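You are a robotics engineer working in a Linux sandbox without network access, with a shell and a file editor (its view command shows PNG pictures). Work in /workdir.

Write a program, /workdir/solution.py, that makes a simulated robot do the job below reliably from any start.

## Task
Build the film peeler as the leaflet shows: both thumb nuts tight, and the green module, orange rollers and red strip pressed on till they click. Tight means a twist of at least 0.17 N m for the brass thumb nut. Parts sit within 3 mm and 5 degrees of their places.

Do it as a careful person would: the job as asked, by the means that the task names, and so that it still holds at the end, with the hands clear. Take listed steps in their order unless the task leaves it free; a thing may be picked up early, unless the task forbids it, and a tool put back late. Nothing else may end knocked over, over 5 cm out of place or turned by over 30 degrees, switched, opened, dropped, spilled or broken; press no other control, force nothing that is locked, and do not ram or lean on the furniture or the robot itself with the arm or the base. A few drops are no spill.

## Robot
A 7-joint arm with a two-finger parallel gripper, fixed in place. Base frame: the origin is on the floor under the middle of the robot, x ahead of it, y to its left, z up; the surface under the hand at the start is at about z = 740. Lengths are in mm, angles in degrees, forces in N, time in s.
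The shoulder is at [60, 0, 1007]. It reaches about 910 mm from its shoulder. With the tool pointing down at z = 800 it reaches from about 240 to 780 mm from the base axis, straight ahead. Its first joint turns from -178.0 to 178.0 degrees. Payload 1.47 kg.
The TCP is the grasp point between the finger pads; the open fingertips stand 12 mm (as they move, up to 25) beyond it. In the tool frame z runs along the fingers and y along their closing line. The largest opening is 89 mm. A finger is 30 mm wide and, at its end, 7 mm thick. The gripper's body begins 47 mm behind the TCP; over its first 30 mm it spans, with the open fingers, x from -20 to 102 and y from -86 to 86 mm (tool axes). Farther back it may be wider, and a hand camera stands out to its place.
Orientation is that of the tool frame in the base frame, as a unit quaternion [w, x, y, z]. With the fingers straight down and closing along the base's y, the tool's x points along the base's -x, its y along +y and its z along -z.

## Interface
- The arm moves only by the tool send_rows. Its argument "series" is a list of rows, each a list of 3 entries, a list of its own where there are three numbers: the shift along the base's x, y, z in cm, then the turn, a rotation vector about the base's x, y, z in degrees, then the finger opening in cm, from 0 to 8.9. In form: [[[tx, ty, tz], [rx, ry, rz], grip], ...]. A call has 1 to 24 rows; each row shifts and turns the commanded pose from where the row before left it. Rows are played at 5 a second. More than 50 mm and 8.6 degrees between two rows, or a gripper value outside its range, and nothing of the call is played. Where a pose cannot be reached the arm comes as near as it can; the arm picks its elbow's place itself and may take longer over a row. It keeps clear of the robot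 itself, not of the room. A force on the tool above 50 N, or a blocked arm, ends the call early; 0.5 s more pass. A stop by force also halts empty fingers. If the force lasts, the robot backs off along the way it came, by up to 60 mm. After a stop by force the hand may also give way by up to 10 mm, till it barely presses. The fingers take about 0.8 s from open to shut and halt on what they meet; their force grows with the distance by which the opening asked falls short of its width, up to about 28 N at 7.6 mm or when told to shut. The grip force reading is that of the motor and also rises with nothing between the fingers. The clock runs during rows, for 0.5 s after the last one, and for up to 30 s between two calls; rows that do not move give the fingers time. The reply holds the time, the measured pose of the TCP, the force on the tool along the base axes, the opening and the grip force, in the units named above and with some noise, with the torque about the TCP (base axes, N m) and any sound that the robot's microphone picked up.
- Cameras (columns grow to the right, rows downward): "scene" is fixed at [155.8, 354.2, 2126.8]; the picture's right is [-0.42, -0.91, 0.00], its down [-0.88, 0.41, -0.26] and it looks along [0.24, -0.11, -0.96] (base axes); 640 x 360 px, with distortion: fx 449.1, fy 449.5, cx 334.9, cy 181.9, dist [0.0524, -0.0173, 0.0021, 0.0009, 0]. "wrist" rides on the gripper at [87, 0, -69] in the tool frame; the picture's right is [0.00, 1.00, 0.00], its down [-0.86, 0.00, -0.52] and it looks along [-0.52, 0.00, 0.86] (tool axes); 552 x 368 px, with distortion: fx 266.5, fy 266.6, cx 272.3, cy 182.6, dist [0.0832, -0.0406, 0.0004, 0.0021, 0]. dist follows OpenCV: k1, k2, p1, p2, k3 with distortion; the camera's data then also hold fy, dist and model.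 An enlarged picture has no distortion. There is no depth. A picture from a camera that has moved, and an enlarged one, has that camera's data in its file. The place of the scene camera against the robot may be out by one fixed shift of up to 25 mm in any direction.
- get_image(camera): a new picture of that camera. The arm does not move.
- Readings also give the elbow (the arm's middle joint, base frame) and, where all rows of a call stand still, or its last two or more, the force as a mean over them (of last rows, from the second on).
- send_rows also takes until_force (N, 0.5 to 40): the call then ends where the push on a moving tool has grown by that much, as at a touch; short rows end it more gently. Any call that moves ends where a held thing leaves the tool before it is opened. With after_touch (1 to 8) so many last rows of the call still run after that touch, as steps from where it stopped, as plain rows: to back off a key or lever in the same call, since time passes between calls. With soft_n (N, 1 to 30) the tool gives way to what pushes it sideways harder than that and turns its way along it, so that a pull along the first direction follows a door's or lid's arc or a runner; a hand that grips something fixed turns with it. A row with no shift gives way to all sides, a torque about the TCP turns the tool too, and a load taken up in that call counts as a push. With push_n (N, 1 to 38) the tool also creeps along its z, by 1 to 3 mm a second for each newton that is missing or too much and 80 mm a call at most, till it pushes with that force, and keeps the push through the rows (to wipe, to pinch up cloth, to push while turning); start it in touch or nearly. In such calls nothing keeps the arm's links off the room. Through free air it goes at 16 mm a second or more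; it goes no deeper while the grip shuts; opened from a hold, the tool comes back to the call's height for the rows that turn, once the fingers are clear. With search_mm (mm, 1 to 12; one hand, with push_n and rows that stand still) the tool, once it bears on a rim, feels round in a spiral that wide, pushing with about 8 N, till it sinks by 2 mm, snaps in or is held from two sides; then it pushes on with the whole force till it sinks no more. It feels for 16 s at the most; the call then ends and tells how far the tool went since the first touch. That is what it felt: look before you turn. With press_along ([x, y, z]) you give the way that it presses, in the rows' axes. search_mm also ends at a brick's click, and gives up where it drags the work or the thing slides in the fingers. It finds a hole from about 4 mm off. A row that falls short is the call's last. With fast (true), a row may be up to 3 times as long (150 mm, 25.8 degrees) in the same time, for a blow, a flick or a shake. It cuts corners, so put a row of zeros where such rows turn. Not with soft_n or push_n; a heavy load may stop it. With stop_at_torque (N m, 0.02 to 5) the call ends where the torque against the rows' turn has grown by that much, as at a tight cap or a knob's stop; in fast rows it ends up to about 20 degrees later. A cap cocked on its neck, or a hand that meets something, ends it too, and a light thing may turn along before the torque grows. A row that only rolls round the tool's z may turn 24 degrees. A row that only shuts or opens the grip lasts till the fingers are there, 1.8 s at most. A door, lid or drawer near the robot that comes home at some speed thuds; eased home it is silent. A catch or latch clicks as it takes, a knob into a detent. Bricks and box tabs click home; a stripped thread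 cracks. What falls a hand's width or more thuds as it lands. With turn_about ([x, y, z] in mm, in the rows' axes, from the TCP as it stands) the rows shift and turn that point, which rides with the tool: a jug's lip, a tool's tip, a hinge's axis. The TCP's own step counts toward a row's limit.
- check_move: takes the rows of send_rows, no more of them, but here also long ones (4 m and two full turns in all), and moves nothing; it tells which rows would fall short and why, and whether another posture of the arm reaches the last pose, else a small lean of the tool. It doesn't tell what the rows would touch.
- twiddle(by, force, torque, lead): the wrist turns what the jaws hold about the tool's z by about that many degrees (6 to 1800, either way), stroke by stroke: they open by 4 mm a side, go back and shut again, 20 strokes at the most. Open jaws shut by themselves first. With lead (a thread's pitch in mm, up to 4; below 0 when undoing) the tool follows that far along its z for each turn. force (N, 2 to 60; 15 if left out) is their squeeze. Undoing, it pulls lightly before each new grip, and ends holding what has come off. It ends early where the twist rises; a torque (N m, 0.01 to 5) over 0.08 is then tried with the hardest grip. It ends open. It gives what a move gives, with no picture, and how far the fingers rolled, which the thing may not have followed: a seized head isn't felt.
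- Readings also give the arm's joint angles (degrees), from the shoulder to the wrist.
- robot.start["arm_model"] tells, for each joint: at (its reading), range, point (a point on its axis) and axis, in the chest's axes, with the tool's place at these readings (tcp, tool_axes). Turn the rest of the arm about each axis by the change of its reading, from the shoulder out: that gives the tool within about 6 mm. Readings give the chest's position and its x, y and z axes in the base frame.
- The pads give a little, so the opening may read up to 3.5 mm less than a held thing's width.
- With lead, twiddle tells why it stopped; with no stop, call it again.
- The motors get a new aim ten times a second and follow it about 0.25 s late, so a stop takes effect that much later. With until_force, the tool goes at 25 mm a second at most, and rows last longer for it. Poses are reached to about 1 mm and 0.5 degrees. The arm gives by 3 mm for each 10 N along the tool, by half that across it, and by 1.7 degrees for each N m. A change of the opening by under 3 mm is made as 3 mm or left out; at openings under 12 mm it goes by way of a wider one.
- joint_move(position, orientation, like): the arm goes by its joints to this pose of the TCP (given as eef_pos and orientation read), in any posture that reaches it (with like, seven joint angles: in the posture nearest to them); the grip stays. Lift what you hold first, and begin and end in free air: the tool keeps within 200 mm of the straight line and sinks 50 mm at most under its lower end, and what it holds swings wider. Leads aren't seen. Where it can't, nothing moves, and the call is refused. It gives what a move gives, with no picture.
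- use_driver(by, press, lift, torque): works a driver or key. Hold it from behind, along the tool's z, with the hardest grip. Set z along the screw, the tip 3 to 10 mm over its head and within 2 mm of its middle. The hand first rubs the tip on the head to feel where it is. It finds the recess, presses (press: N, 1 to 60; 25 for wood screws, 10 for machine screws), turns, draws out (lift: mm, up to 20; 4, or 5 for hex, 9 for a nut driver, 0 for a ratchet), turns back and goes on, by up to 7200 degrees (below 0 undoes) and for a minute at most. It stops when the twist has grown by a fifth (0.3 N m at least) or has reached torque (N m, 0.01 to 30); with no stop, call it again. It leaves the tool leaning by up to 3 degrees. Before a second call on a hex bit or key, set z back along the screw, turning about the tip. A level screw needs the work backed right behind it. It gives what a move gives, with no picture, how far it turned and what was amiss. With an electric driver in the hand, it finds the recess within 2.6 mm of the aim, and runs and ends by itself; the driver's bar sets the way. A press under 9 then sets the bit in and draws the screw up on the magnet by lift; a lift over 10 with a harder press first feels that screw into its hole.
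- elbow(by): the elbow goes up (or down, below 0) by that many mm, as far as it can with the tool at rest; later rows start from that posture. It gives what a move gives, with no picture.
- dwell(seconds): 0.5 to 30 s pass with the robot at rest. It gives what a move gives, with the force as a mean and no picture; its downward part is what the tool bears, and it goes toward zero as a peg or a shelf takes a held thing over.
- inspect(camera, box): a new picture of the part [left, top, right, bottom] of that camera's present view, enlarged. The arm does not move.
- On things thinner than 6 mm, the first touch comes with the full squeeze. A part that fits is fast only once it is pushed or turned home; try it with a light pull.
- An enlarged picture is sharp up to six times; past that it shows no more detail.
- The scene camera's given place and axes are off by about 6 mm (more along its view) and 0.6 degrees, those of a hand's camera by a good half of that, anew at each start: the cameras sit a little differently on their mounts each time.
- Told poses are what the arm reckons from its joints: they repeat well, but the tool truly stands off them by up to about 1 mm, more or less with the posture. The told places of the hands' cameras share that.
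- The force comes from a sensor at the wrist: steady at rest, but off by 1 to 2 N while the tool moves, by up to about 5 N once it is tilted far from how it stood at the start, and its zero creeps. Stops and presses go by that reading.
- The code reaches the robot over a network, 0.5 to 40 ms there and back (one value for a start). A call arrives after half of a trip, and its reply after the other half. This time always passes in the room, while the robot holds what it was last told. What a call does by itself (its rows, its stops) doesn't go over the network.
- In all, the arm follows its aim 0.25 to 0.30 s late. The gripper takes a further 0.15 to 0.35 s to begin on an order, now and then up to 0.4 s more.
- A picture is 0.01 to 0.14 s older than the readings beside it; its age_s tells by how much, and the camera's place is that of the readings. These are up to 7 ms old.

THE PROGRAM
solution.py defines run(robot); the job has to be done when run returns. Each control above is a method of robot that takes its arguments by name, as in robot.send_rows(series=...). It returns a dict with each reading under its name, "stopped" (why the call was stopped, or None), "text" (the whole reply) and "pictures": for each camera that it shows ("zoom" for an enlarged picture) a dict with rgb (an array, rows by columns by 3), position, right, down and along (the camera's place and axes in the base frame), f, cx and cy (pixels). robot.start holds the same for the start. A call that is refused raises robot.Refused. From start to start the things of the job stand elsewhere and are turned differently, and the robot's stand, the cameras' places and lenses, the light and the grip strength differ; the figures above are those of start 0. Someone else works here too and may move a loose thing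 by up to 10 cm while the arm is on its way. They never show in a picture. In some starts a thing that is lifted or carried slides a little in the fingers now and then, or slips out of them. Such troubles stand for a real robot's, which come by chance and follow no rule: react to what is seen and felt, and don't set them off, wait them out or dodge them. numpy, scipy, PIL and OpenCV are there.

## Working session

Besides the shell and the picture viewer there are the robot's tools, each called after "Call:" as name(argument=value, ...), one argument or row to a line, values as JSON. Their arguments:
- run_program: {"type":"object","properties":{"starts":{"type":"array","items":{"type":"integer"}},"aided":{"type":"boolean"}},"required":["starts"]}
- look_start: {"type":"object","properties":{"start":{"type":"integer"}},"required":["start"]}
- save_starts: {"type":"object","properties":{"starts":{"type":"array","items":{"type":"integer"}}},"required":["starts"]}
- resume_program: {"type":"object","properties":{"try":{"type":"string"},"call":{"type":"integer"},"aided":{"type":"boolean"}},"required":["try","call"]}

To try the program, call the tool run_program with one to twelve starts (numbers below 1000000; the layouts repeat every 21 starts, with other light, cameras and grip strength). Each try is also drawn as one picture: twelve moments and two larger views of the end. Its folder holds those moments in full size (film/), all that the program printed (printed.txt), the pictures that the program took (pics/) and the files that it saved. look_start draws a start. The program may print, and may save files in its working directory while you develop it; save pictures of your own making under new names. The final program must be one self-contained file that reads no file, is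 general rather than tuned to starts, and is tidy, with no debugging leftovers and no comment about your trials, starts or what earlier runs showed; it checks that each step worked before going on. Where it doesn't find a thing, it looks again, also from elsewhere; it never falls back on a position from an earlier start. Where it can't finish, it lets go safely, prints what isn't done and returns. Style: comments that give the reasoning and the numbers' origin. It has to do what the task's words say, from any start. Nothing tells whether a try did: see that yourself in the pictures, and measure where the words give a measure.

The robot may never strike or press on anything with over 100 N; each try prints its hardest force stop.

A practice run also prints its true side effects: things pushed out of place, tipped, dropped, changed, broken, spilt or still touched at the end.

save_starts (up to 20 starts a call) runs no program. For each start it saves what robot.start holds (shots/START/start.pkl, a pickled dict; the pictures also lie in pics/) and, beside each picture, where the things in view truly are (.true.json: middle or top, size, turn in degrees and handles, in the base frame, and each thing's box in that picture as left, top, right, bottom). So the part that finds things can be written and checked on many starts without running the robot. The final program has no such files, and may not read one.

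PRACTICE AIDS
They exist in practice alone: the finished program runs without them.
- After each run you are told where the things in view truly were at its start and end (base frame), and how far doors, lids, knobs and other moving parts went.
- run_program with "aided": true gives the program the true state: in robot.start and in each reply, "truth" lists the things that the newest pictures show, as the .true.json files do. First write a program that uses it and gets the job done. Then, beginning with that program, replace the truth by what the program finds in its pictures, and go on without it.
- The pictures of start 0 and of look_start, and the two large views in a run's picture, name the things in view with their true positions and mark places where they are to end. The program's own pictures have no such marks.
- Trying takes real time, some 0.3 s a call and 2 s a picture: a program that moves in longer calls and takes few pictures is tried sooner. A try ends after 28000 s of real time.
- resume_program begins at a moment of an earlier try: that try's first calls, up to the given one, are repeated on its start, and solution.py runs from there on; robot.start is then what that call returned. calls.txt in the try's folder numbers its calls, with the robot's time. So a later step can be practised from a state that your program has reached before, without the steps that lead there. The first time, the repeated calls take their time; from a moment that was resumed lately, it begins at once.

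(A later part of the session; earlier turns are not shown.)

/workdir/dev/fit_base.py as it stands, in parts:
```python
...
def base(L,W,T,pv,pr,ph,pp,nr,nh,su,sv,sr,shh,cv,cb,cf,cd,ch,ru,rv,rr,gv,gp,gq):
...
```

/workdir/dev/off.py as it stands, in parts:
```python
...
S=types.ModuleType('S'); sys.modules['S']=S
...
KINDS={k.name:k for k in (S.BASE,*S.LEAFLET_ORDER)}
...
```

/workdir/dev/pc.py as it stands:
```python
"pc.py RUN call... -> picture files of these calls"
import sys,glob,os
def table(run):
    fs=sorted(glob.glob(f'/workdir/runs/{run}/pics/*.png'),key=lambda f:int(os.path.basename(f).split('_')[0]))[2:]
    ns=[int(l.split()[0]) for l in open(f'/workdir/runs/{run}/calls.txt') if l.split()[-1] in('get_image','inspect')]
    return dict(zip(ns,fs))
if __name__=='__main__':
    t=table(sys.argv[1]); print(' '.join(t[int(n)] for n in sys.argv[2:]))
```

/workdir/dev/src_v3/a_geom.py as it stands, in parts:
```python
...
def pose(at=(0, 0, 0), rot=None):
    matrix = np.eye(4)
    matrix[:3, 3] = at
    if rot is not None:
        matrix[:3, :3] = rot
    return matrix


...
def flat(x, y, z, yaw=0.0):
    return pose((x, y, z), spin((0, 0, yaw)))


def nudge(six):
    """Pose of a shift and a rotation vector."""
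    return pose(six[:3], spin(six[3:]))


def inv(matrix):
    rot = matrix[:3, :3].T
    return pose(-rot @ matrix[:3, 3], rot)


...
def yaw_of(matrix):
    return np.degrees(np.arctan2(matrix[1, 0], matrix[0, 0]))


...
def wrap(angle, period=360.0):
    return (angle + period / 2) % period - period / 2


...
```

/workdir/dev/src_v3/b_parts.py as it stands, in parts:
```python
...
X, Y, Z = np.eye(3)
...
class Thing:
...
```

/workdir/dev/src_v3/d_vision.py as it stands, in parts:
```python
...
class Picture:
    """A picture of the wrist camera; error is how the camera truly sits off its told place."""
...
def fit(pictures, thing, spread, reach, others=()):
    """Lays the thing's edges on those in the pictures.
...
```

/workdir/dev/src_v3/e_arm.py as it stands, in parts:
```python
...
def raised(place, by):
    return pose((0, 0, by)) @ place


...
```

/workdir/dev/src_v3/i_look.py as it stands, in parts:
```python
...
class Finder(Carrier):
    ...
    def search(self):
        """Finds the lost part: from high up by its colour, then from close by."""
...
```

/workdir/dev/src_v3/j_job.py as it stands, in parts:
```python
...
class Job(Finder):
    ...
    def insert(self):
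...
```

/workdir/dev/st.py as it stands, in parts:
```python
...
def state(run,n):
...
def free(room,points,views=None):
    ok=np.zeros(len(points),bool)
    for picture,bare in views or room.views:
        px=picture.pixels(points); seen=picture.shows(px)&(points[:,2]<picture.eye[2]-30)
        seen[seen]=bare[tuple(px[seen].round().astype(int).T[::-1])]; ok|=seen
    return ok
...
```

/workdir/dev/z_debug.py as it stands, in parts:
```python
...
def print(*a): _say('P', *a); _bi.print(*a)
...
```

```bash
cd /workdir; cat dev/st.py; cat /tmp/t2.py; cat dev/ins.py; cat dev/lg.sh; ls runs | tail -30
```

```text
"state(run, n): the room of a dev run at a saved state; draw(room, bodies) -> top view"
import sys; sys.path.insert(0,'/workdir/dev')
from off import *
def state(run,n):
    fs=sorted(glob.glob(f'/workdir/runs/{run}/state_*.pkl')); f=[f for f in fs if int(f[-8:-4])<=n][-1]
    d=pickle.load(open(f,'rb')); t=pc.table(run); g=gaps(run)
    room=S.Room(S.Thing(S.BASE,d['base']),d['tint']); T=lambda L:[S.Thing(KINDS[k],*r) for k,*r in L]
    room.fitted=T(d['fitted']); room.loose=T(d['loose']); room.failures=d['failures']
    pic=lambda n:S.Picture(vis0.load(t[n]),d['error'],g[n])
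    first=pickle.load(open(fs[0],'rb')); now=room.fitted,room.loose
    for i,v in enumerate(d['views']):
        e=d if i>=7 else first
        if i>=7: e=pickle.load(open([f for f in fs if int(f[-8:-4])<=v][-1],'rb'))
        room.fitted,room.loose=T(e['fitted']),T(e['loose'])
        p=pic(v); p.sort_colours(room.tint,room.level); room.carve(p)
    room.fitted,room.loose=now
    return room,pic,T(d['lost'])
def free(room,points,views=None):
    ok=np.zeros(len(points),bool)
    for picture,bare in views or room.views:
        px=picture.pixels(points); seen=picture.shows(px)&(points[:,2]<picture.eye[2]-30)
        seen[seen]=bare[tuple(px[seen].round().astype(int).T[::-1])]; ok|=seen
    return ok
def draw(room,bodies=(),views=None):
    by=room.base.pose[1,3]
    xs=np.arange(1100,280,-2.); ys=np.arange(by+700,by-700,-2.); X,Y=np.meshgrid(xs,ys,indexing='ij')
    im=np.zeros(X.shape+(3,),np.uint8)
    for h,c in ((90,(60,60,60)),(60,(110,110,110)),(30,(170,170,170)),(3,(240,240,240))):
        im[free(room,np.c_[X.ravel(),Y.ravel(),np.full(X.size,room.level+h)],views).reshape(X.shape)]=c
    for (shape,place),col in [(t.body,(0,0,255)) for t in room.things]+[(b,(255,128,0)) for b in bodies]:
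        c=S.apply(place,shape.corners); u=np.c_[(by+700-c[:,1])/2,(1100-c[:,0])/2].astype(np.int32)
        cv2.polylines(im,[cv2.convexHull(u)],True,col,1)
    return im
import sys; sys.path.insert(0,'/workdir/dev')
from st import *
room,pic,lost=state('014_start4',144)
bar=room.loose_of(S.BAR)[0]; g=S.plan_grip(room,bar); print(th(bar),g.tool[:3,3],g.ending)
tool,there=S.resting_place(room,g,bar.middle); print(th(there),tool[:3,3])
room.forget(bar)
class A: pass
c=S.Carrier.__new__(S.Carrier); c.room=room; c.held=S.Thing(S.BAR,g.in_hand); c.grip=g; c.arm=A(); c.arm.aim=c.arm.tool=g.tool; c.arm.gap=14; c.arm.is_twisted=False; c.arm.opening=0
out=[]; c.arm.play=lambda poses: out.extend(poses)
ch=c.clear_height
def f(t): h=ch(t); print('  ch',t[:3,3],h); return h
c.clear_height=f
c.travel(S.raised(tool,12))
for p in out: print(p[:3,3], room.is_free(S.apply(p@g.in_hand,S.BAR.shape.wire)), S.apply(p@g.in_hand,[[-98,0,0],[98,0,0]]).ravel())
im=draw(room,[(S.BAR.shape,p@g.in_hand) for p in out]); cv2.imwrite('/workdir/pics/s.png',cv2.resize(im[50:320,100:500],None,fx=3,fy=3))
"ins.py RUNGLOB kind : compact insertion records"
import re,glob,sys
for f in sorted(glob.glob(f'/workdir/runs/{sys.argv[1]}/log.txt')):
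    cur=None
    for l in open(f):
        if l.startswith('INSERT'): cur=[f.split('/')[-2][4:]] if sys.argv[2] in l else None; z0=None; continue
        if cur is None: continue
        m=re.match(r" #(\d+) (\w+) t\d+ (\{.*?\})? ?\[(.*?)\] F \[(.*?)\]",l)
        if m:
            z=float(m.group(4).split(',')[2]); F=[float(v) for v in m.group(5).split(',')]
            if len(cur)==1: cur.append('#'+m.group(1))
            o=m.group(3)
            if o:
                o=eval(o); s='u%g'%o['until_force'] if 'until_force' in o else 'P%g/%s'%(o['push_n'],o.get('search_mm')) if 'push_n' in o else 'tw%g'%o['by']
                w=re.search(r'first touch: (\[.*?\])',l)
                cur.append(s+('T' if 'STOP' in l else '')+('[F%.0f,%.0f,%.0f]'%tuple(F) if max(map(abs,F))>5 else '')+('*' if 'snap' in l else '')+(w.group(1).replace(' ','') if w else ''))
            elif F[2]>3: cur.append('mv[F%.0f]'%F[2])
        elif l.startswith('N    '): cur.append(l.split()[1][0]+l.split()[2]) if l.split()[1]!='c' else 0
        elif l.startswith('  fit') and 'base' not in l:
            v=re.search(r'\[(.*?)\] score (\S+)',l); cur.append('f(%s|%s)'%(','.join('%.1f'%float(x) for x in v.group(1).split()).replace('-0.0','0').replace('0.0','0'),v.group(2)))
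        if l.startswith(('choose','P ','SEARCH','LOOK')): print(' '.join(cur), l[:50].strip() if l[0]!='c' else ''); cur=None
# lg.sh RUN FROM TO : compact log between call numbers
awk -v a=$2 -v b=$3 '/^ #/{n=substr($1,2)+0} n>=a&&n<=b' /workdir/runs/$1/log.txt | grep -v 'get_image\|inspect' | sed -e "s/ \[\"stopped in row.*//; s/the force on the tool changed by as much.*/touch/; s/\['mean force[^']*'\]//; s/'until_force'/uf/; s/STOP stopped in/STOP/" | cut -c1-${4:-260}
012_start1
012_start2
012_start3
012_start4
012_start5
012_start6
013_start0
013_start1
013_start10
013_start11
013_start2
013_start3
013_start4
013_start5
013_start6
013_start7
013_start8
013_start9
014_start1
014_start12
014_start13
014_start14
014_start15
014_start16
014_start17
014_start18
014_start19
014_start2
014_start4
014_start6
```

```bash
cd /workdir; cat dev/off.py; cat > /tmp/t3.py <<'E'
import sys; sys.path.insert(0,'/workdir/dev')
from st import *
for s in (1,2,4,6,12,13,14,15,16,17,18,19):
    run=f'014_start{s}'; n=int(sorted(glob.glob(f'/workdir/runs/{run}/state_*.pkl'))[0][-8:-4])
    room,pic,_=state(run,n); bx,by=room.base.pose[:2,3]
    xs=np.arange(bx+60,bx+330,2.); ys=np.arange(by-420,by+420,2.); X,Y=np.meshgrid(xs,ys,indexing='ij')
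    f=free(room,np.c_[X.ravel(),Y.ravel(),np.full(X.size,room.level)]).reshape(X.shape)
    k,lab,stt,_=cv2.connectedComponentsWithStats(cv2.morphologyEx((~f).astype(np.uint8),cv2.MORPH_OPEN,np.ones((9,9))))
    i=1+stt[1:,4].argmax(); m=lab==i
    print(s,'base %.0f %.0f yaw %.0f'%(bx,by,S.yaw_of(room.base.pose)),'leaflet front %.0f'%(X[m].min()-bx),'y %.0f..%.0f'%(Y[m].min()-by,Y[m].max()-by),'others',[(int(xs[t[1]]-bx),int(ys[t[0]]-by),int(ys[t[0]+t[2]-1]-by)) for j,t in enumerate(stt) if j not in(0,i)])
E
python3 /tmp/t3.py
```

```text
"offline harness: rebuild rooms of gym runs"
import sys,pickle,glob,re,os; sys.path[:0]=['/workdir/dev','/workdir']
import pc,vis0,numpy as np,cv2,types
S=types.ModuleType('S'); sys.modules['S']=S
exec(compile(''.join(open(f).read() for f in sorted(glob.glob('/workdir/src/*.py'))),'S','exec'),S.__dict__); S.note=lambda *a:None
np.set_printoptions(precision=1,suppress=True,linewidth=200)
KINDS={k.name:k for k in (S.BASE,*S.LEAFLET_ORDER)}
def gaps(run):
    g={};cur=89
    for l in open(f'/workdir/runs/{run}/log.txt'):
        m=re.match(r' #(\d+)',l)
        if m:
            x=re.search(r' g ([\d.]+) ',l); cur=float(x.group(1)) if x else cur; g[int(m.group(1))]=cur
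    return g
class Run:
    def __init__(s,run):
        s.run=run; s.d=pickle.load(open(f'/workdir/runs/{run}/room.pkl','rb')); s.t=pc.table(run); s.g=gaps(run)
    def pic(s,n): return S.Picture(vis0.load(s.t[n]),s.d['error'],s.g[n])
    def room(s,detect=True):
        room=S.Room(S.Thing(S.BASE,s.d['base']),s.d['tint']); a,b=s.d['calls']
        ps=[s.pic(n) for n in s.t if a<n<=b]; f=f'/workdir/runs/{s.run}/loose.pkl'
        if detect or not os.path.exists(f):
            for p in ps: room.update(p)
            pickle.dump([(t.kind.name,t.pose,t.score) for t in room.loose],open(f,'wb'))
        else:
            room.loose=[S.Thing(KINDS[k],p,sc) for k,p,sc in pickle.load(open(f,'rb'))]
            for p in ps: p.sort_colours(room.tint,room.level)
        for p in ps: room.carve(p)
        return room
th=lambda t: t and '%s(%.0f,%.0f,%.0f y%.0f l%.0f s%.2f)'%(t.kind.name[:6],*t.pose[:3,3],S.yaw_of(t.pose),S.lean_of(t.pose),t.score)
1 base 545 221 yaw -91 leaflet front 210 y -222..212 others []
2 base 548 221 yaw -90 leaflet front 202 y -172..270 others []
4 base 597 170 yaw -90 leaflet front 180 y -200..240 others []
6 base 547 271 yaw -90 leaflet front 174 y -306..138 others []
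12 base 597 21 yaw -90 leaflet front 188 y -236..204 others []
13 base 647 171 yaw -90 leaflet front 166 y -318..114 others []
14 base 547 119 yaw -90 leaflet front 198 y -230..212 others []
15 base 546 219 yaw -90 leaflet front 218 y -272..162 others []
16 base 547 -231 yaw -90 leaflet front 196 y -206..232 others []
17 base 597 220 yaw -90 leaflet front 222 y -208..232 others []
18 base 547 170 yaw -90 leaflet front 224 y -166..272 others []
19 base 547 -31 yaw -90 leaflet front 206 y -194..246 others []
```

```bash
cd /workdir; python3 dev/ins.py '014*' strip | cut -c1-420; echo; python3 dev/ins.py '014*' orange | grep -v '\*' | cut -c1-420;  python3 dev/ins.py '014*' module | grep -v '\*' | cut -c1-420; echo; python3 dev/ins.py '014*' orange | head -12 | cut -c1-300
```

```text
start1 #419 f(1.8,0.6,0,0,0,-0.8|0.82) f(1.6,0.6,-0.2,0.1,0.5,-0.8|0.87) f(0,0,0,0.1,0,0|0.87) u3T l0.56 u12[F-3,-2,12] u20T* h-1.05 f(-0.9,0.1,-1.1,-0.3,-0.3,0|0.85) P The film peeler is built.
start12 #392 f(-4.0,0,0,0,0,-0.2|0.60) f(-3.8,-0.5,0.4,-2.7,-0.8,-0.3|0.57) f(-0.1,0.1,0,-0.2,0,0.2|0.60) u3T l8.24 P30/2[F-0,2,8][0.3,-2.3,-0.9] s6.95 P30/3[F0,-1,7][0.0,-3.1,-0.9] s5.96 u9 f(3.1,0.1,0,0,0,-0.2|0.85) f(3.2,0.1,0.2,0.3,-0.6,-0.2|0.82) f(0.5,0.1,-0.3,-0.1,-0.1,0|0.77) u3T l2.4 u12[F-4,2,9] u20T* h-1.9 f(-0.6,-0.2,-1.9,0.2,-0.7,-0.1|0.78) P The film peeler is built.
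start13 #389 f(1.1,-0.1,0,0,0,0|0.91) u3 u4T l0.55 u12T u20[F-7,-3,17] u30T* h-2.25 f(-0.5,-0.1,-1.0,0.1,0,0.1|0.91) P The film peeler is built.
start14 #396 f(-0.8,-0.9,0,0,0,0.8|0.83) u3T l5.83 P30/2T*[-0.7,-0.1,-1.9] s0.64 h0.64 f(-0.3,-0.7,1.4,1.9,0.4,-0.5|0.90) P The film peeler is built.
start15 #387 f(-3.2,0.1,0,0,0,-0.4|0.66) f(-3.2,-0.3,0.1,-2.7,-0.7,-0.5|0.64) f(0.2,-0.1,0,-0.3,0.1,0|0.64) u3T l7.26 P30/2T*[0.6,3.1,-7.9] s-0.86 h-0.86 f(-0.9,-0.5,-1.6,-1.2,-0.6,0|0.90) P The film peeler is built.
start16 #391 f(-0.9,0.7,0,0,0,0.2|0.68) u3T l5.39 P30/2T*[-0.4,-0.3,-1.3] s-0.12 h-0.12 f(-0.9,0.5,-0.9,-1.0,0.2,0.3|0.49) LOOK_ROUND [ 552.53 -230.32  810.58]
start17 #439 f(-0.6,-0.1,0,0,0,0.5|0.95) u3T l2.93 P30/2[F-2,5,7][-0.2,0.1,-0.1] s0.43 u12T u20T u30[F-13,-6,26] u36T[F-4,-2,5]* h-2.07 f(-0.5,0.2,-0.6,-0.5,0.1,0.1|0.85) P The film peeler is built.
start18 #345 f(-0.9,0.4,0,0,0,0.2|0.57) f(0.6,0.7,-0.4,2.1,0.8,0|0.73) f(0,0,-0.1,0.1,0,0|0.72) u3T l4.15 P30/2[F2,-0,7][0.0,-0.2,-1.1] s-0.46 u12T u20T u30T* h-1.86 f(-0.4,0.5,-1.0,0.4,0.4,0.1|0.82) P The film peeler is built.
start19 #452 f(-1.4,0.6,0,0,0,-0.1|0.72) f(-1.3,0.6,-0.4,0.1,0.2,-0.1|0.72) f(0,0,0,0.1,0,0|0.72) u3T l3.67 P30/2[F-4,0,6][0.0,-0.5,-0.5] s-0.03 u12T u20T u30T* h-1.43 f(0,0.1,-2.6,0,-0.8,0|0.62) P The film peeler is built.
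start2 #368 f(-1.0,-0.1,0,0,0,-0.2|0.92) u3 u4T l0.8 u12T u20T u30[F-13,-3,26]* h-0.7 f(0.1,-0.1,-0.4,-2.1,0.8,0.1|0.96) P The film peeler is built.
start6 #450 f(-4.9,0.4,0,0,0,-0.1|0.49) f(-3.9,-0.7,-2.8,-5.0,-0.7,-0.1|0.73) f(0.4,0,-0.2,-0.1,0.2,0|0.78) u3T l8.09 P30/2T*[0.3,4.3,-8.6] s-0.92 h-0.92 f(-0.4,-0.1,-1.0,0.1,0,0|0.90) P The film peeler is built.

start1 #363 P Setback: the arm was stopped in row 8: the held

start1 #331 f(0.7,-0.3,0,0,0,0|0.78) u3T l2.86 P30/2T*[-1.1,-0.2,-4.5] s-1.49 h-1.49 f(-0.1,0.1,0.2,0.3,0,0|0.85) 
start1 #347 f(0.9,-0.1,0,0,0,0|0.73) u3T l3.61 P30/2T*[-1.2,0.1,-5.1] s-1.06 h-1.06 f(-0.1,0,0.2,0.3,-0.2,0|0.87) 
start1 #363 P Setback: the arm was stopped in row 8: the held
start1 #384 f(0.9,-0.2,0,0,0,0|0.78) u3T l2.41 u12T u20T* h-1.28 f(0.7,0.6,-0.1,0.2,0,0|0.87) 
start1 #401 f(0.8,-0.1,0,0,0,0|0.83) u3T l2.76 P30/2[F-3,1,7][0.3,-0.1,-0.1] s-0.12 u12T* h-1.42 f(0.1,0.7,0.1,-0.7,-0.3,0|0.87) 
start12 #322 f(0.4,-0.6,0,0,0,0|0.63) u3T l2.85 P30/2T*[-1.0,-0.5,-4.2] s-1.3 h-1.3 f(0.2,0.4,-0.2,0.6,0.1,0|0.82) 
start12 #338 f(0.2,-0.2,0,0,0,0|0.79) u3T l2.72 P30/2[F2,0,6][-0.6,-0.6,0.0] s0.17 u12T* h-1.02 f(-0.1,0.3,-0.6,-0.2,0.3,0|0.81) 
start12 #356 f(0.4,-0.4,0,0,0,0|0.62) u3T l0.79 u12T u20T* h-1.01 f(0.8,0.7,-0.5,0,0.2,0|0.88) 
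start12 #374 f(0.3,-0.1,0,0,0,0|0.87) u3T l0.89 u12T u20T* h-0.68 f(0.8,0.7,-0.1,-0.3,0.3,0|0.88) 
start13 #308 f(0,-0.7,0,0,0,0|0.73) u3T l2.83 P30/2T*[-0.3,-0.2,-4.4] s-1.62 h-1.62 f(-0.1,0.2,-0.1,0.4,0.2,0|0.89) 
start13 #324 f(-0.5,-0.5,0,0,0,0|0.70) u3T l3.28 P30/2T*[-1.9,-0.2,-5.5] s-2.06 h-2.06 f(0.3,-0.1,-0.2,-0.1,0.2,0|0.82) 
start13 #340 f(-0.1,-0.5,0,0,0,0|0.75) mv[F5] u3T l10.88 P30/2[F1,-1,10][-0.4,0.2,-0.8] s9.92 P30/3T[-3.9,-4.9,-5.4] s4.46 u9 f(0.1,-0.2,0,0,0,0|0.48) f(0.1,1.1,0.6,2.5,-0.1,0|0.83) f(0,0,0,0,0,0|0.85) u3T l3.29 P30/2T*[-0.9,-0.3,-4.1] s-0.74 h-0.74 f(0.1,0.4,-0.5,-0.5,0.1,0|0.85) 
```

```bash
cd /workdir; cat > dev/t_sight.py <<'E'
"offline test of the in-hand fit on the sights of dev runs"
import sys; sys.path.insert(0,'/workdir/dev')
from off import *
from multiprocessing import Pool
def sights(run):
    lines=open(f'/workdir/runs/{run}/log.txt').read().split('\n'); out=[]; ins=False
    for i,l in enumerate(lines):
        if l.startswith('INSERT'): ins=True
        if l.startswith(('choose','SEARCH','LOOK','N    home')): ins=False
        if ins and l.startswith(' #') and l.endswith('inspect'):
            rest=' '.join(x.split()[1][0]+x.split()[2] for x in lines[i:i+40] if x.startswith('N    ') and x.split()[1]!='c')
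            out.append((run,int(l.split()[0][1:]),rest))
    return out
def load(run,n):
    f=[f for f in glob.glob(f'/workdir/runs/{run}/fit_{n:04d}_*.pkl') if 'base' not in f][0]
    d=pickle.load(open(f,'rb')); t=pc.table(run)
    zoom=S.Picture(vis0.load(t[n]),d['error'],d['gap'])
    return d,zoom,[S.Thing(KINDS[k],p) for k,p in d['others']]
if __name__=='__main__':
    for run in sorted(os.path.basename(r) for r in glob.glob('/workdir/runs/'+sys.argv[1]))[:1]:
        for r,n,rest in sights(run):
            d,zoom,others=load(r,n); print(r,n,d['kind'],d['spread'],d['reach'],rest)
E
python3 dev/t_sight.py '014*'
```

```text
014_start1 51 green module (3, 3, 0, 0, 0, True) 5 l7.47 s-0.62 h-0.62
014_start1 84 frame (3, 3, 0, 0, 0, True) 5 l-0.56 h-0.56 l9.82 s-0.47 h-0.47
014_start1 101 servo (3, 3, 0, 0, 0, True) 5 l9.82 s-0.47 h-0.47 l9.79 s-0.6 h-0.6
014_start1 118 servo (3, 3, 0, 0, 0, True) 5 l9.79 s-0.6 h-0.6
014_start1 145 servo (3, 3, 3, 4, 4, True) 1.5 l9.63 s-0.96 h-0.96 l10.32 s0.13
014_start1 162 servo (3, 3, 0, 0, 0, True) 5 l10.32 s0.13 h0.13
014_start1 199 clamp bar (3, 3, 0, 0, 0, True) 5 l18.41 s2.81 h2.81 l10.06 s4.07
014_start1 215 thumb nut (3, 3, 0, 0, 0, False) 5 l10.06 s4.07 h-1.82
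014_start1 246 thumb nut (3, 3, 0, 0, 0, False) 5 l5.57 h1.08 l-0.3 h-0.3
014_start1 267 pinch roller (3, 3, 0, 0, 0, False) 5 l-0.3 h-0.3 l-0.52 h-0.52
014_start1 283 pinch roller (3, 3, 0, 0, 0, False) 5 l-0.52 h-0.52 l-0.24 h-0.24
014_start1 299 pinch roller (3, 3, 0, 0, 0, False) 5 l-0.24 h-0.24 l24.99 s-0.71 h-0.71
014_start1 316 pinch roller (3, 3, 0, 0, 0, False) 5 l24.99 s-0.71 h-0.71 l2.86 s-1.49 h-1.49
014_start1 333 orange roller (3, 3, 0, 0, 0, False) 5 l2.86 s-1.49 h-1.49 l3.61 s-1.06 h-1.06
014_start1 349 orange roller (3, 3, 0, 0, 0, False) 5 l3.61 s-1.06 h-1.06
014_start1 386 orange roller (3, 3, 0, 0, 0, False) 5 l2.41 h-1.28 l2.76 s-0.12 h-1.42
014_start1 404 orange roller (3, 3, 0, 0, 0, False) 5 l2.76 s-0.12 h-1.42 l0.56
014_start1 422 red strip (3, 3, 3, 4, 4, True) 1.5 l0.56 h-1.05
```

```bash
cd /workdir; cat >> dev/t_sight.py <<'E'
E
python3 - <<'E'
import re
s=open('/workdir/dev/t_sight.py').read()
s=s[:s.index("if __name__")]
s=s.replace("out.append((run,int(l.split()[0][1:]),rest))","""fits=[np.array(re.search(r'\\[(.*?)\\]',x).group(1).split(),float) for x in lines[i+1:i+4] if x.startswith('  fit') and 'base' not in x]
            out.append((run,int(l.split()[0][1:]),' '.join(rest.split()[:3]),fits))""")
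s+='''def one(a):
    run,n,rest,fits=a
    d,zoom,others=load(run,n); kind=KINDS[d['kind']]
    exp=S.Thing(kind,d['start']@S.inv(S.nudge(fits[1])) if len(fits)==3 else d['start']); turn=bool(kind.period)
    piv=S.flat(*exp.pose[:3,3],-90); show=lambda t:'(%4.1f %4.1f %4.1f|%4.1f s%.2f)'%(*(S.inv(piv)@t.pose)[:3,3],S.wrap(S.yaw_of(t.pose)-S.yaw_of(exp.pose)),t.score)
    res=[S.fit([zoom],S.Thing(kind,S.raised(exp.pose,-s)),(1,1,1,0,0,turn),2,others) for s in (0,2.5,5)]
    odd=len(fits)==3 or np.argmax([r.score for r in res])>0
    return odd,'%s %d %-6s old %s %s | %s'%(run[9:],n,kind.name.split()[-1][:5] if 'roll' not in kind.name else kind.name[:5],' '.join('%.1f'%v for v in fits[0][:2]),' '.join(map(show,res)),rest)
if __name__=='__main__':
    jobs=[j for r in sorted(glob.glob('/workdir/runs/'+sys.argv[1])) for j in sights(os.path.basename(r))]
    with Pool(4) as p: out=p.map(one,jobs)
    print(len(out)); print('\\n'.join(sorted((t for o,t in out if o),key=lambda t:t.split()[2])))
'''
open('/workdir/dev/t_sight.py','w').write(s)
E
nproc; time python3 dev/t_sight.py '014*'
```

```text
2
224
13 158 bar    old 0.1 0.0 ( 1.8  0.0 -0.9| 0.2 s0.76) ( 2.4  0.0 -1.2| 0.2 s0.78) ( 0.0 -0.1 -3.3| 0.1 s0.78) | l1.9 h1.9
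14 194 bar    old -0.1 -0.9 ( 2.1 -0.7 -1.2| 0.6 s0.71) ( 2.8 -0.7 -1.5| 0.6 s0.78) ( 0.9 -0.8 -3.7| 0.6 s0.74) | l16.86 s0.97 h0.97
15 159 bar    old -1.0 0.0 ( 0.2  0.2 -0.4|-0.2 s0.75) ( 0.4  0.2 -0.5|-0.2 s0.74) ( 0.5  0.1 -3.7|-0.4 s0.67) | l27.05 s9.17 s8.47
15 166 bar    old -8.2 0.2 (-1.0  0.0 -0.5|-0.6 s0.57) ( 2.2  1.8 -4.2|-0.2 s0.72) ( 0.1  1.8 -6.1|-0.2 s0.69) | l23.9 s13.59 s6.55
15 173 bar    old 4.1 0.2 ( 1.2  0.6  0.9| 0.2 s0.43) ( 1.1  1.0 -3.4| 0.6 s0.66) (-0.1  0.9 -5.1| 0.6 s0.72) | l0.2 h0.2
17 180 bar    old -1.9 -0.3 ( 0.2 -0.0 -1.0| 0.0 s0.82) ( 1.2 -0.0 -1.5| 0.0 s0.80) ( 0.6 -0.3 -4.6| 0.2 s0.82) | l20.48 s6.8 s5.79
17 219 bar    old -0.6 -0.3 ( 2.0 -0.0 -1.3|-0.0 s0.82) ( 2.7  0.0 -1.7|-0.1 s0.84) ( 0.3 -0.0 -3.8|-0.1 s0.77) | l1.15 h1.15 l5.5
18 157 bar    old 0.6 0.5 (-0.0  0.4  0.4|-0.1 s0.61) ( 0.6  0.5  0.1| 0.1 s0.67) ( 0.6  0.4 -3.1| 0.0 s0.58) | l2.62 h2.62 l10.5
19 181 bar    old 0.2 0.5 ( 0.4 -0.6  0.4|-0.5 s0.61) (-0.2 -0.6 -0.0|-0.6 s0.64) (-0.2 -1.2 -3.3|-0.1 s0.32) | l19.98 s15.87 s15.74
19 188 bar    old 2.3 -0.2 ( 1.2  0.4 -4.8|-0.0 s0.68) ( 2.0  0.4 -5.3|-0.1 s0.66) ( 1.5  0.5 -5.7|-0.1 s0.68) | l21.56 s11.77 s10.91
19 195 bar    old 12.6 -0.2 (-0.3  0.4 -2.9|-0.2 s0.61) ( 0.6  0.4 -4.6|-0.2 s0.62) (-0.0  0.4 -5.7|-0.2 s0.65) | l14.18 s7.36 s7.35
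19 219 bar    old 0.1 0.5 ( 0.8 -0.5  0.5|-0.1 s0.66) (-0.1 -0.5 -0.0|-0.2 s0.66) (-0.0 -0.3 -3.2|-0.3 s0.46) | l18.34 s0.83 h0.83
6 229 bar    old -2.3 0.2 (-1.0  0.1 -1.3|-0.1 s0.78) ( 0.7  0.1 -2.1|-0.0 s0.83) ( 0.7  0.1 -2.2|-0.0 s0.83) | l18.08 s0.2 h0.2
1 84 frame  old 0.7 0.2 ( 0.7  0.1 -0.1|-0.3 s0.88) ( 0.7  0.1 -0.1|-0.3 s0.88) ( 1.5 -2.6 -3.8|-0.4 s0.48) | l-0.56 h-0.56 l9.82
12 66 frame  old 0.2 -0.3 ( 0.3 -0.8 -0.6|-0.3 s0.79) ( 0.3 -0.8 -0.6|-0.3 s0.80) ( 0.8 -1.3 -1.1|-0.3 s0.66) | l-0.18 h-0.18 l0.17
13 75 frame  old -0.2 0.2 (-0.1 -0.1 -0.5| 0.2 s0.91) (-0.1 -0.2 -0.5| 0.2 s0.91) (-0.1 -0.2 -0.6| 0.2 s0.91) | l0.05 h0.05 l0.8
14 76 frame  old -0.7 1.3 (-0.6  1.0 -0.4| 0.6 s0.89) (-0.6  1.0 -0.4| 0.6 s0.89) ( 1.5 -1.0 -3.3| 0.6 s0.48) | l-0.25 h-0.25 l10.07
16 88 frame  old -0.0 -0.1 ( 0.4 -1.0 -1.4| 0.2 s0.71) ( 0.4 -1.0 -1.4| 0.2 s0.71) ( 0.7 -1.3 -1.8| 0.2 s0.71) | l-0.61 h-0.61 l0.29
17 78 frame  old 0.0 0.0 (-0.1 -0.5 -0.6| 0.3 s0.89) (-0.1 -0.5 -0.6| 0.3 s0.89) (-0.1 -0.5 -0.7| 0.3 s0.86) | l0.04 h0.04 l0.02
18 65 frame  old 0.4 -0.7 ( 0.5 -1.1 -0.6|-0.1 s0.68) ( 0.5 -1.1 -0.6|-0.1 s0.70) ( 1.5 -3.9 -4.2|-0.2 s0.40) | l-0.5 h-0.5 l9.8
2 65 frame  old -0.1 0.1 (-0.1 -0.5 -0.7| 0.1 s0.88) (-0.1 -0.5 -0.7| 0.1 s0.89) (-0.1 -0.5 -0.8| 0.1 s0.88) | l0.2 h0.2 l9.7
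4 67 frame  old 0.4 0.6 ( 0.4  0.1 -0.8|-0.3 s0.88) ( 0.4  0.0 -0.8|-0.3 s0.88) ( 0.3 -0.0 -0.9|-0.3 s0.87) | l0.24 h0.24 l10.13
6 97 frame  old -1.9 1.5 ( 0.2 -0.8 -3.6| 0.2 s0.81) ( 0.2 -0.9 -3.6| 0.2 s0.83) ( 0.2 -0.9 -3.7| 0.2 s0.83) | l28.01 s-0.98 h-0.98
12 50 modul  old 0.2 0.6 ( 0.2  0.7  0.0|-0.1 s0.79) ( 0.2  0.4 -0.2|-0.0 s0.82) ( 0.6 -1.8 -5.6| 0.0 s0.42) | l6.44 s-0.56 h-0.56
14 49 modul  old -0.7 1.5 (-0.7  0.9 -0.5| 0.2 s0.78) (-0.7  0.8 -0.6| 0.2 s0.74) (-0.7  0.7 -0.7| 0.2 s0.72) | l6.33 s-0.57 h-0.57
15 49 modul  old 0.7 1.1 ( 0.5  0.5 -0.7|-0.0 s0.69) ( 0.5  0.3 -0.8|-0.0 s0.68) ( 0.5  0.2 -1.0|-0.0 s0.68) | l7.14 s-1.16 h-1.16
16 53 modul  old 0.4 1.2 ( 0.4  0.5 -0.8| 0.3 s0.70) ( 0.4  0.1 -1.2| 0.3 s0.69) ( 0.4 -0.1 -1.4| 0.3 s0.70) | l7.13 s-0.88 h-0.88
18 49 modul  old 0.6 0.1 ( 0.6  0.0 -0.1| 0.1 s0.82) ( 0.5 -0.2 -0.3| 0.1 s0.82) ( 0.5  0.0 -3.4|-0.1 s0.47) | l6.97 s-0.13 h-0.13
15 230 nut    old 0.4 0.6 ( 0.4 -0.2 -0.8| 0.0 s0.86) ( 0.4 -0.4 -1.0| 0.0 s0.88) ( 0.4 -0.6 -1.2| 0.0 s0.90) | l5.45 h-1.95 l0.14
17 235 nut    old -0.1 0.3 (-0.1  0.4  0.1| 0.0 s0.91) (-0.1  0.4  0.0| 0.0 s0.95) (-0.1  0.2 -0.1| 0.0 s0.95) | l5.5 h-0.09
18 173 nut    old 0.3 -0.6 ( 0.3 -1.0 -0.4| 0.0 s0.95) ( 0.3 -1.3 -0.7| 0.0 s0.98) ( 0.2  1.8 -6.2| 0.0 s0.29) | l10.5 s4.51 h-2.98
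2 215 nut    old -0.1 -0.5 (-0.1 -0.3  0.2| 0.0 s0.76) (-0.1 -0.9 -0.4| 0.0 s0.79) (-0.1  1.4 -6.9| 0.0 s0.30) | l5.05 h-2.15 l-0.21
12 359 orang  old 0.4 -0.4 ( 0.4 -0.3  0.1| 0.0 s0.60) ( 0.5 -1.0 -0.7| 0.0 s0.67) ( 0.1  1.4 -5.2| 0.0 s0.33) | l0.79 h-1.01 l0.89
12 377 orang  old 0.3 -0.1 ( 0.3 -0.2 -0.1| 0.0 s0.87) ( 0.3 -0.5 -0.4| 0.0 s0.89) ( 0.3 -0.8 -0.7| 0.0 s0.84) | l0.89 h-0.68 l8.24
13 349 orang  old 0.1 -0.2 ( 0.1  0.5  0.6| 0.0 s0.57) ( 0.1 -0.3 -0.1| 0.0 s0.55) (-0.0 -1.3 -1.0| 0.0 s0.68) | l3.29 s-0.74 h-0.74
14 347 orang  old 0.0 -0.3 ( 0.0 -0.1  0.3| 0.0 s0.68) ( 0.0 -0.7 -0.4| 0.0 s0.70) ( 0.0 -1.3 -1.0| 0.0 s0.72) | l0.2 h-0.99 l2.37
14 364 orang  old -0.7 -0.3 (-0.8  0.3  0.7| 0.0 s0.87) (-0.7 -0.1  0.3| 0.0 s0.88) (-0.7 -0.5 -0.1| 0.0 s0.82) | l2.37 h-1.82 l2.36
15 318 orang  old 0.7 0.1 ( 0.7 -0.0 -0.1| 0.0 s0.69) ( 0.7 -0.3 -0.4| 0.0 s0.72) ( 0.7 -0.6 -0.8| 0.0 s0.70) | l0.38 h-1.01 l0.02
15 353 orang  old 0.8 0.2 ( 0.7 -0.0 -0.2| 0.0 s0.60) ( 0.8 -0.3 -0.6| 0.0 s0.65) ( 0.8 -0.7 -0.9| 0.0 s0.60) | l-0.04 h-1.14 l2.83
17 390 orang  old -0.1 0.5 (-0.0  0.7  0.2| 0.0 s0.88) (-0.1  0.5 -0.1| 0.0 s0.88) (-0.1  0.1 -0.4| 0.0 s0.90) | l0.34 h-1.05 l2.35
18 296 orang  old 0.6 -0.7 ( 0.6 -0.5  0.2| 0.0 s0.68) ( 0.6 -0.8 -0.1| 0.0 s0.71) ( 0.7  0.7 -5.8| 0.0 s0.36) | l2.97 s-1.58 h-1.58
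18 313 orang  old 0.8 -0.7 ( 0.8 -0.5  0.1| 0.0 s0.71) ( 0.8 -0.9 -0.2| 0.0 s0.74) ( 0.9  0.9 -5.6| 0.0 s0.32) | l3.01 s0.21 h-0.78
18 330 orang  old 0.8 -0.6 ( 0.8 -0.3  0.3| 0.0 s0.69) ( 0.8 -0.6 -0.0| 0.0 s0.71) ( 0.8  0.6 -6.0| 0.0 s0.27) | l0.78 h-1.11 l4.15
19 400 orang  old 0.6 0.1 ( 0.6 -0.2 -0.3| 0.0 s0.68) ( 0.6 -0.5 -0.6| 0.0 s0.72) ( 0.6 -0.8 -0.9| 0.0 s0.68) | l0.64 h-1.16 l0.35
19 418 orang  old 0.8 -0.2 ( 0.8 -0.2  0.0| 0.0 s0.61) ( 0.7 -0.6 -0.5| 0.0 s0.66) (-0.1  0.5 -6.6| 0.0 s0.42) | l0.35 h-1.63 l2.98
2 319 orang  old 0.3 -0.5 ( 0.3 -0.6 -0.1| 0.0 s0.82) ( 0.3 -0.9 -0.4| 0.0 s0.87) ( 0.7  1.0 -5.7| 0.0 s0.34) | l0.69 h-0.89 l2.98
6 418 orang  old 0.3 -0.4 ( 0.3 -0.0  0.4| 0.0 s0.83) ( 0.3 -0.3  0.1| 0.0 s0.84) ( 0.3 -0.6 -0.3| 0.0 s0.84) | l2.94 s-1.54 h-1.54
1 283 pinch  old 1.0 0.3 ( 1.0  0.0 -0.3| 0.0 s0.76) ( 1.0 -0.1 -0.5| 0.0 s0.79) ( 1.2  1.6 -6.8| 0.0 s0.34) | l-0.52 h-0.52 l-0.24
12 308 pinch  old 0.6 0.1 ( 0.2 -0.8 -1.1| 0.0 s0.86) ( 0.2 -1.1 -1.3| 0.0 s0.76) ( 0.6  1.7 -6.5| 0.0 s0.29) | l25.3 s-0.91 h-0.91
15 285 pinch  old 0.4 0.6 ( 0.4 -0.3 -1.0| 0.0 s0.81) ( 0.4 -0.4 -1.2| 0.0 s0.83) ( 0.4 -0.6 -1.3| 0.0 s0.81) | l-0.15 h-0.15 l0.13
16 248 pinch  old 1.2 0.7 ( 0.5 -0.4 -1.3| 0.0 s0.75) ( 0.5 -0.6 -1.5| 0.0 s0.75) (-2.3 -0.4 -3.3| 0.0 s0.21) | l24.51 s-1.2 h-1.2
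16 264 pinch  old 0.9 0.8 ( 0.5 -0.3 -1.5| 0.0 s0.71) ( 0.5 -0.5 -1.7| 0.0 s0.76) ( 0.5 -0.7 -1.9| 0.0 s0.74) | l24.26 s-1.14 h-1.14
16 281 pinch  old 0.4 0.5 ( 0.4 -0.4 -1.1| 0.0 s0.77) ( 0.4 -0.5 -1.2| 0.0 s0.79) (-2.9 -0.4 -2.6| 0.0 s0.23) | l0.35 h0.35 l23.67
16 297 pinch  old 0.8 0.8 ( 0.4 -0.3 -1.4| 0.0 s0.74) ( 0.4 -0.5 -1.5| 0.0 s0.74) ( 0.4 -0.6 -1.7| 0.0 s0.74) | l23.67 s-1.23 h-1.23
18 214 pinch  old 0.5 -0.3 ( 0.5 -0.9 -0.6| 0.0 s0.77) ( 0.5 -1.0 -0.7| 0.0 s0.79) ( 0.9  1.5 -6.4| 0.0 s0.39) | l25.09 s-0.31 h-0.31
19 339 pinch  old 1.0 0.9 ( 0.5 -0.2 -1.3| 0.0 s0.85) ( 0.5 -0.3 -1.4| 0.0 s0.85) ( 0.5 -0.5 -1.6| 0.0 s0.85) | l12.34 s4.81 h4.81
19 366 pinch  old 0.7 0.6 ( 0.6 -0.4 -1.1| 0.0 s0.81) ( 0.6 -0.6 -1.2| 0.0 s0.82) ( 0.6 -0.8 -1.5| 0.0 s0.81) | l12.86 s0.36 h0.36
6 338 pinch  old 0.3 0.1 ( 0.2 -0.3 -0.4| 0.0 s0.76) ( 0.2 -0.4 -0.5| 0.0 s0.76) ( 0.5  2.3 -5.6| 0.0 s0.32) | l-0.01 h-0.01
6 365 pinch  old 0.3 0.2 ( 0.3 -0.2 -0.5| 0.0 s0.82) ( 0.3 -0.3 -0.6| 0.0 s0.82) ( 0.5  2.2 -5.9| 0.0 s0.33) | l0.01 h0.01 l0.45
1 145 servo  old 1.2 3.3 ( 1.0  0.4 -3.6| 0.6 s0.65) ( 1.0  0.2 -3.8| 0.6 s0.66) ( 1.0 -0.2 -4.2| 0.5 s0.68) | l9.63 s-0.96 h-0.96
12 112 servo  old 0.6 0.7 ( 0.6 -0.1 -0.7| 0.8 s0.73) ( 0.6 -0.3 -1.0| 0.6 s0.74) (-0.2  1.0 -5.9|-0.1 s0.43) | l0.71 h0.71 l0.37
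13 123 servo  old -0.2 -0.3 (-0.2 -0.3 -0.0| 0.0 s0.89) (-0.3 -0.6 -0.2|-0.6 s0.90) (-0.2  0.5 -5.2| 0.0 s0.52) | l1.65 h1.65 l9.78
14 94 servo  old -1.0 0.7 (-1.0 -0.4 -1.0|-0.3 s0.85) (-1.0 -0.5 -1.2|-0.3 s0.90) (-1.0 -0.6 -1.3|-0.2 s0.88) | l10.07 s-0.14 h-0.14
14 112 servo  old -1.1 -0.4 (-1.1 -1.1 -0.7|-0.0 s0.85) (-1.0 -1.2 -0.8| 0.0 s0.85) (-0.8 -0.7 -3.6| 0.2 s0.58) | l9.95 s0.25 h0.25
15 97 servo  old 0.7 0.6 ( 0.7 -0.1 -0.6| 0.5 s0.75) ( 0.7 -0.4 -0.9| 0.5 s0.78) ( 0.6 -0.0 -5.0|-0.2 s0.63) | l1.48 h1.48 l9.79
15 114 servo  old 0.6 0.0 ( 0.6 -0.5 -0.5| 1.0 s0.80) ( 0.6 -0.8 -0.9| 0.9 s0.81) ( 0.5  0.3 -4.4| 0.5 s0.59) | l9.79 s-0.31 h-0.31
16 106 servo  old 0.5 0.2 ( 0.5 -0.7 -1.0|-0.0 s0.75) ( 0.5 -1.2 -1.5| 0.5 s0.82) ( 0.6  0.0 -3.4| 0.5 s0.61) | l0.29 h0.29 l9.08
16 122 servo  old 0.6 0.9 ( 0.6 -0.2 -1.1| 0.2 s0.76) ( 0.5 -0.6 -1.5| 0.2 s0.74) ( 0.6  0.7 -5.5| 0.4 s0.53) | l9.08 s-0.93 h-0.93
18 113 servo  old 0.6 -0.2 ( 0.3 -0.8 -0.5| 0.5 s0.56) ( 0.2 -1.2 -0.9| 0.6 s0.58) ( 0.1  1.2 -4.4|-1.3 s0.48) | l-0.1 h-0.1
18 140 servo  old 0.6 -0.7 ( 0.6 -0.5  0.3| 0.4 s0.52) ( 0.5 -1.1 -0.4| 0.5 s0.54) ( 0.3  0.8 -3.6|-1.3 s0.51) | l9.55 s-0.14 h-0.14
19 92 servo  old 0.7 0.3 ( 0.6 -0.4 -0.8|-0.2 s0.82) ( 0.6 -0.7 -1.1|-0.1 s0.84) ( 0.6  0.9 -5.5|-0.3 s0.58) | l10.27 s0.28 h0.28
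19 137 servo  old 0.7 0.9 ( 0.5 -0.2 -1.0| 0.5 s0.78) ( 0.5 -0.5 -1.2| 0.6 s0.82) ( 0.4  0.9 -6.0|-0.2 s0.65) | l11.06 s0.87 h0.87
19 164 servo  old 0.5 0.2 ( 0.4 -0.8 -1.1|-1.0 s0.76) ( 0.4 -1.1 -1.3|-0.8 s0.80) ( 0.7  0.7 -5.6|-0.8 s0.51) | l0.96 h0.96 l19.98
2 81 servo  old -0.2 -0.0 (-0.3 -0.6 -0.6|-0.8 s0.89) (-0.2 -0.7 -0.7|-0.4 s0.92) (-0.2  0.6 -5.3|-0.1 s0.56) | l9.7 s-0.3 h-0.3
2 97 servo  old -0.3 -0.4 (-0.3 -1.0 -0.7|-1.4 s0.94) (-0.3 -1.1 -0.8|-1.3 s0.95) (-0.1  0.1 -5.1|-0.8 s0.56) | l0.12 h0.12 l-0.13
2 114 servo  old -0.3 0.1 (-0.3 -0.2 -0.4|-1.0 s0.92) (-0.1 -0.3 -0.5|-0.2 s0.93) (-0.2  0.7 -5.0|-0.3 s0.47) | l-0.13 h-0.13
4 83 servo  old 0.6 -0.1 ( 0.6 -0.5 -0.4| 0.6 s0.84) ( 0.6 -0.7 -0.7| 0.5 s0.87) ( 0.6 -0.1 -3.2| 0.7 s0.69) | l10.13 s-0.07 h-0.07
4 121 servo  old 0.7 0.2 ( 0.6 -0.2 -0.4| 0.3 s0.80) ( 0.6 -0.4 -0.6| 0.3 s0.80) ( 0.4  1.1 -4.7|-0.8 s0.54) | l-0.27 h-0.27 l9.69
4 137 servo  old 0.5 -0.8 ( 0.5 -0.7  0.1| 0.1 s0.77) ( 0.4 -0.9 -0.1| 0.1 s0.82) ( 0.4  0.2 -5.0|-0.0 s0.58) | l9.69 s-0.71 h-0.71
6 167 servo  old 0.3 0.0 ( 0.3 -0.2 -0.2| 0.3 s0.85) ( 0.2 -0.3 -0.4|-0.2 s0.92) ( 0.3  1.0 -4.6| 0.2 s0.52) | l0.14 h0.14 l-0.12
1 422 strip  old 1.8 0.6 ( 0.4  0.6 -0.0|-0.8 s0.86) ( 2.0  0.5 -0.8|-0.8 s0.84) ( 2.0  0.5 -0.9|-0.8 s0.82) | l0.56 h-1.05
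12 395 strip  old -4.0 -0.0 (-0.4  0.0 -0.6|-0.2 s0.73) ( 1.4  0.1 -1.6|-0.2 s0.82) ( 1.4  0.1 -1.7|-0.2 s0.78) | l8.24 s6.95 s5.96
12 402 strip  old 3.1 0.1 ( 2.7  0.1 -0.6|-0.2 s0.77) ( 2.7  0.1 -1.4|-0.2 s0.70) ( 0.9  0.3 -2.1|-0.2 s0.68) | l2.4 h-1.9
15 389 strip  old -3.2 0.1 (-1.1  0.2 -0.6|-0.3 s0.74) ( 0.8  0.3 -1.5|-0.3 s0.79) ( 1.9  0.3 -2.1|-0.3 s0.71) | l7.26 s-0.86 h-0.86
18 347 strip  old -0.9 0.4 (-0.7  0.4 -0.5| 0.2 s0.63) ( 1.2  0.3 -1.5| 0.1 s0.74) ( 1.3  0.2 -1.6| 0.1 s0.82) | l4.15 s-0.46 h-1.86
19 454 strip  old -1.4 0.6 ( 1.2 -0.6 -0.5|-0.1 s0.72) (-1.2 -0.4 -1.9|-0.2 s0.80) (-1.2 -0.4 -1.9|-0.2 s0.76) | l3.67 s-0.03 h-1.43
2 370 strip  old -1.0 -0.1 (-1.0 -0.1 -0.2|-0.2 s0.91) ( 1.1 -0.1 -1.2|-0.2 s0.91) ( 0.1 -0.0 -0.8|-0.2 s0.95) | l0.8 h-0.7
6 452 strip  old -4.9 0.4 (-1.2  0.1 -3.6|-0.2 s0.88) (-1.1  0.1 -3.7|-0.2 s0.88) ( 0.8  0.1 -4.7|-0.2 s0.86) | l8.09 s-0.92 h-0.92
real	0m19.536s
user	0m33.899s
sys	0m4.098s
```

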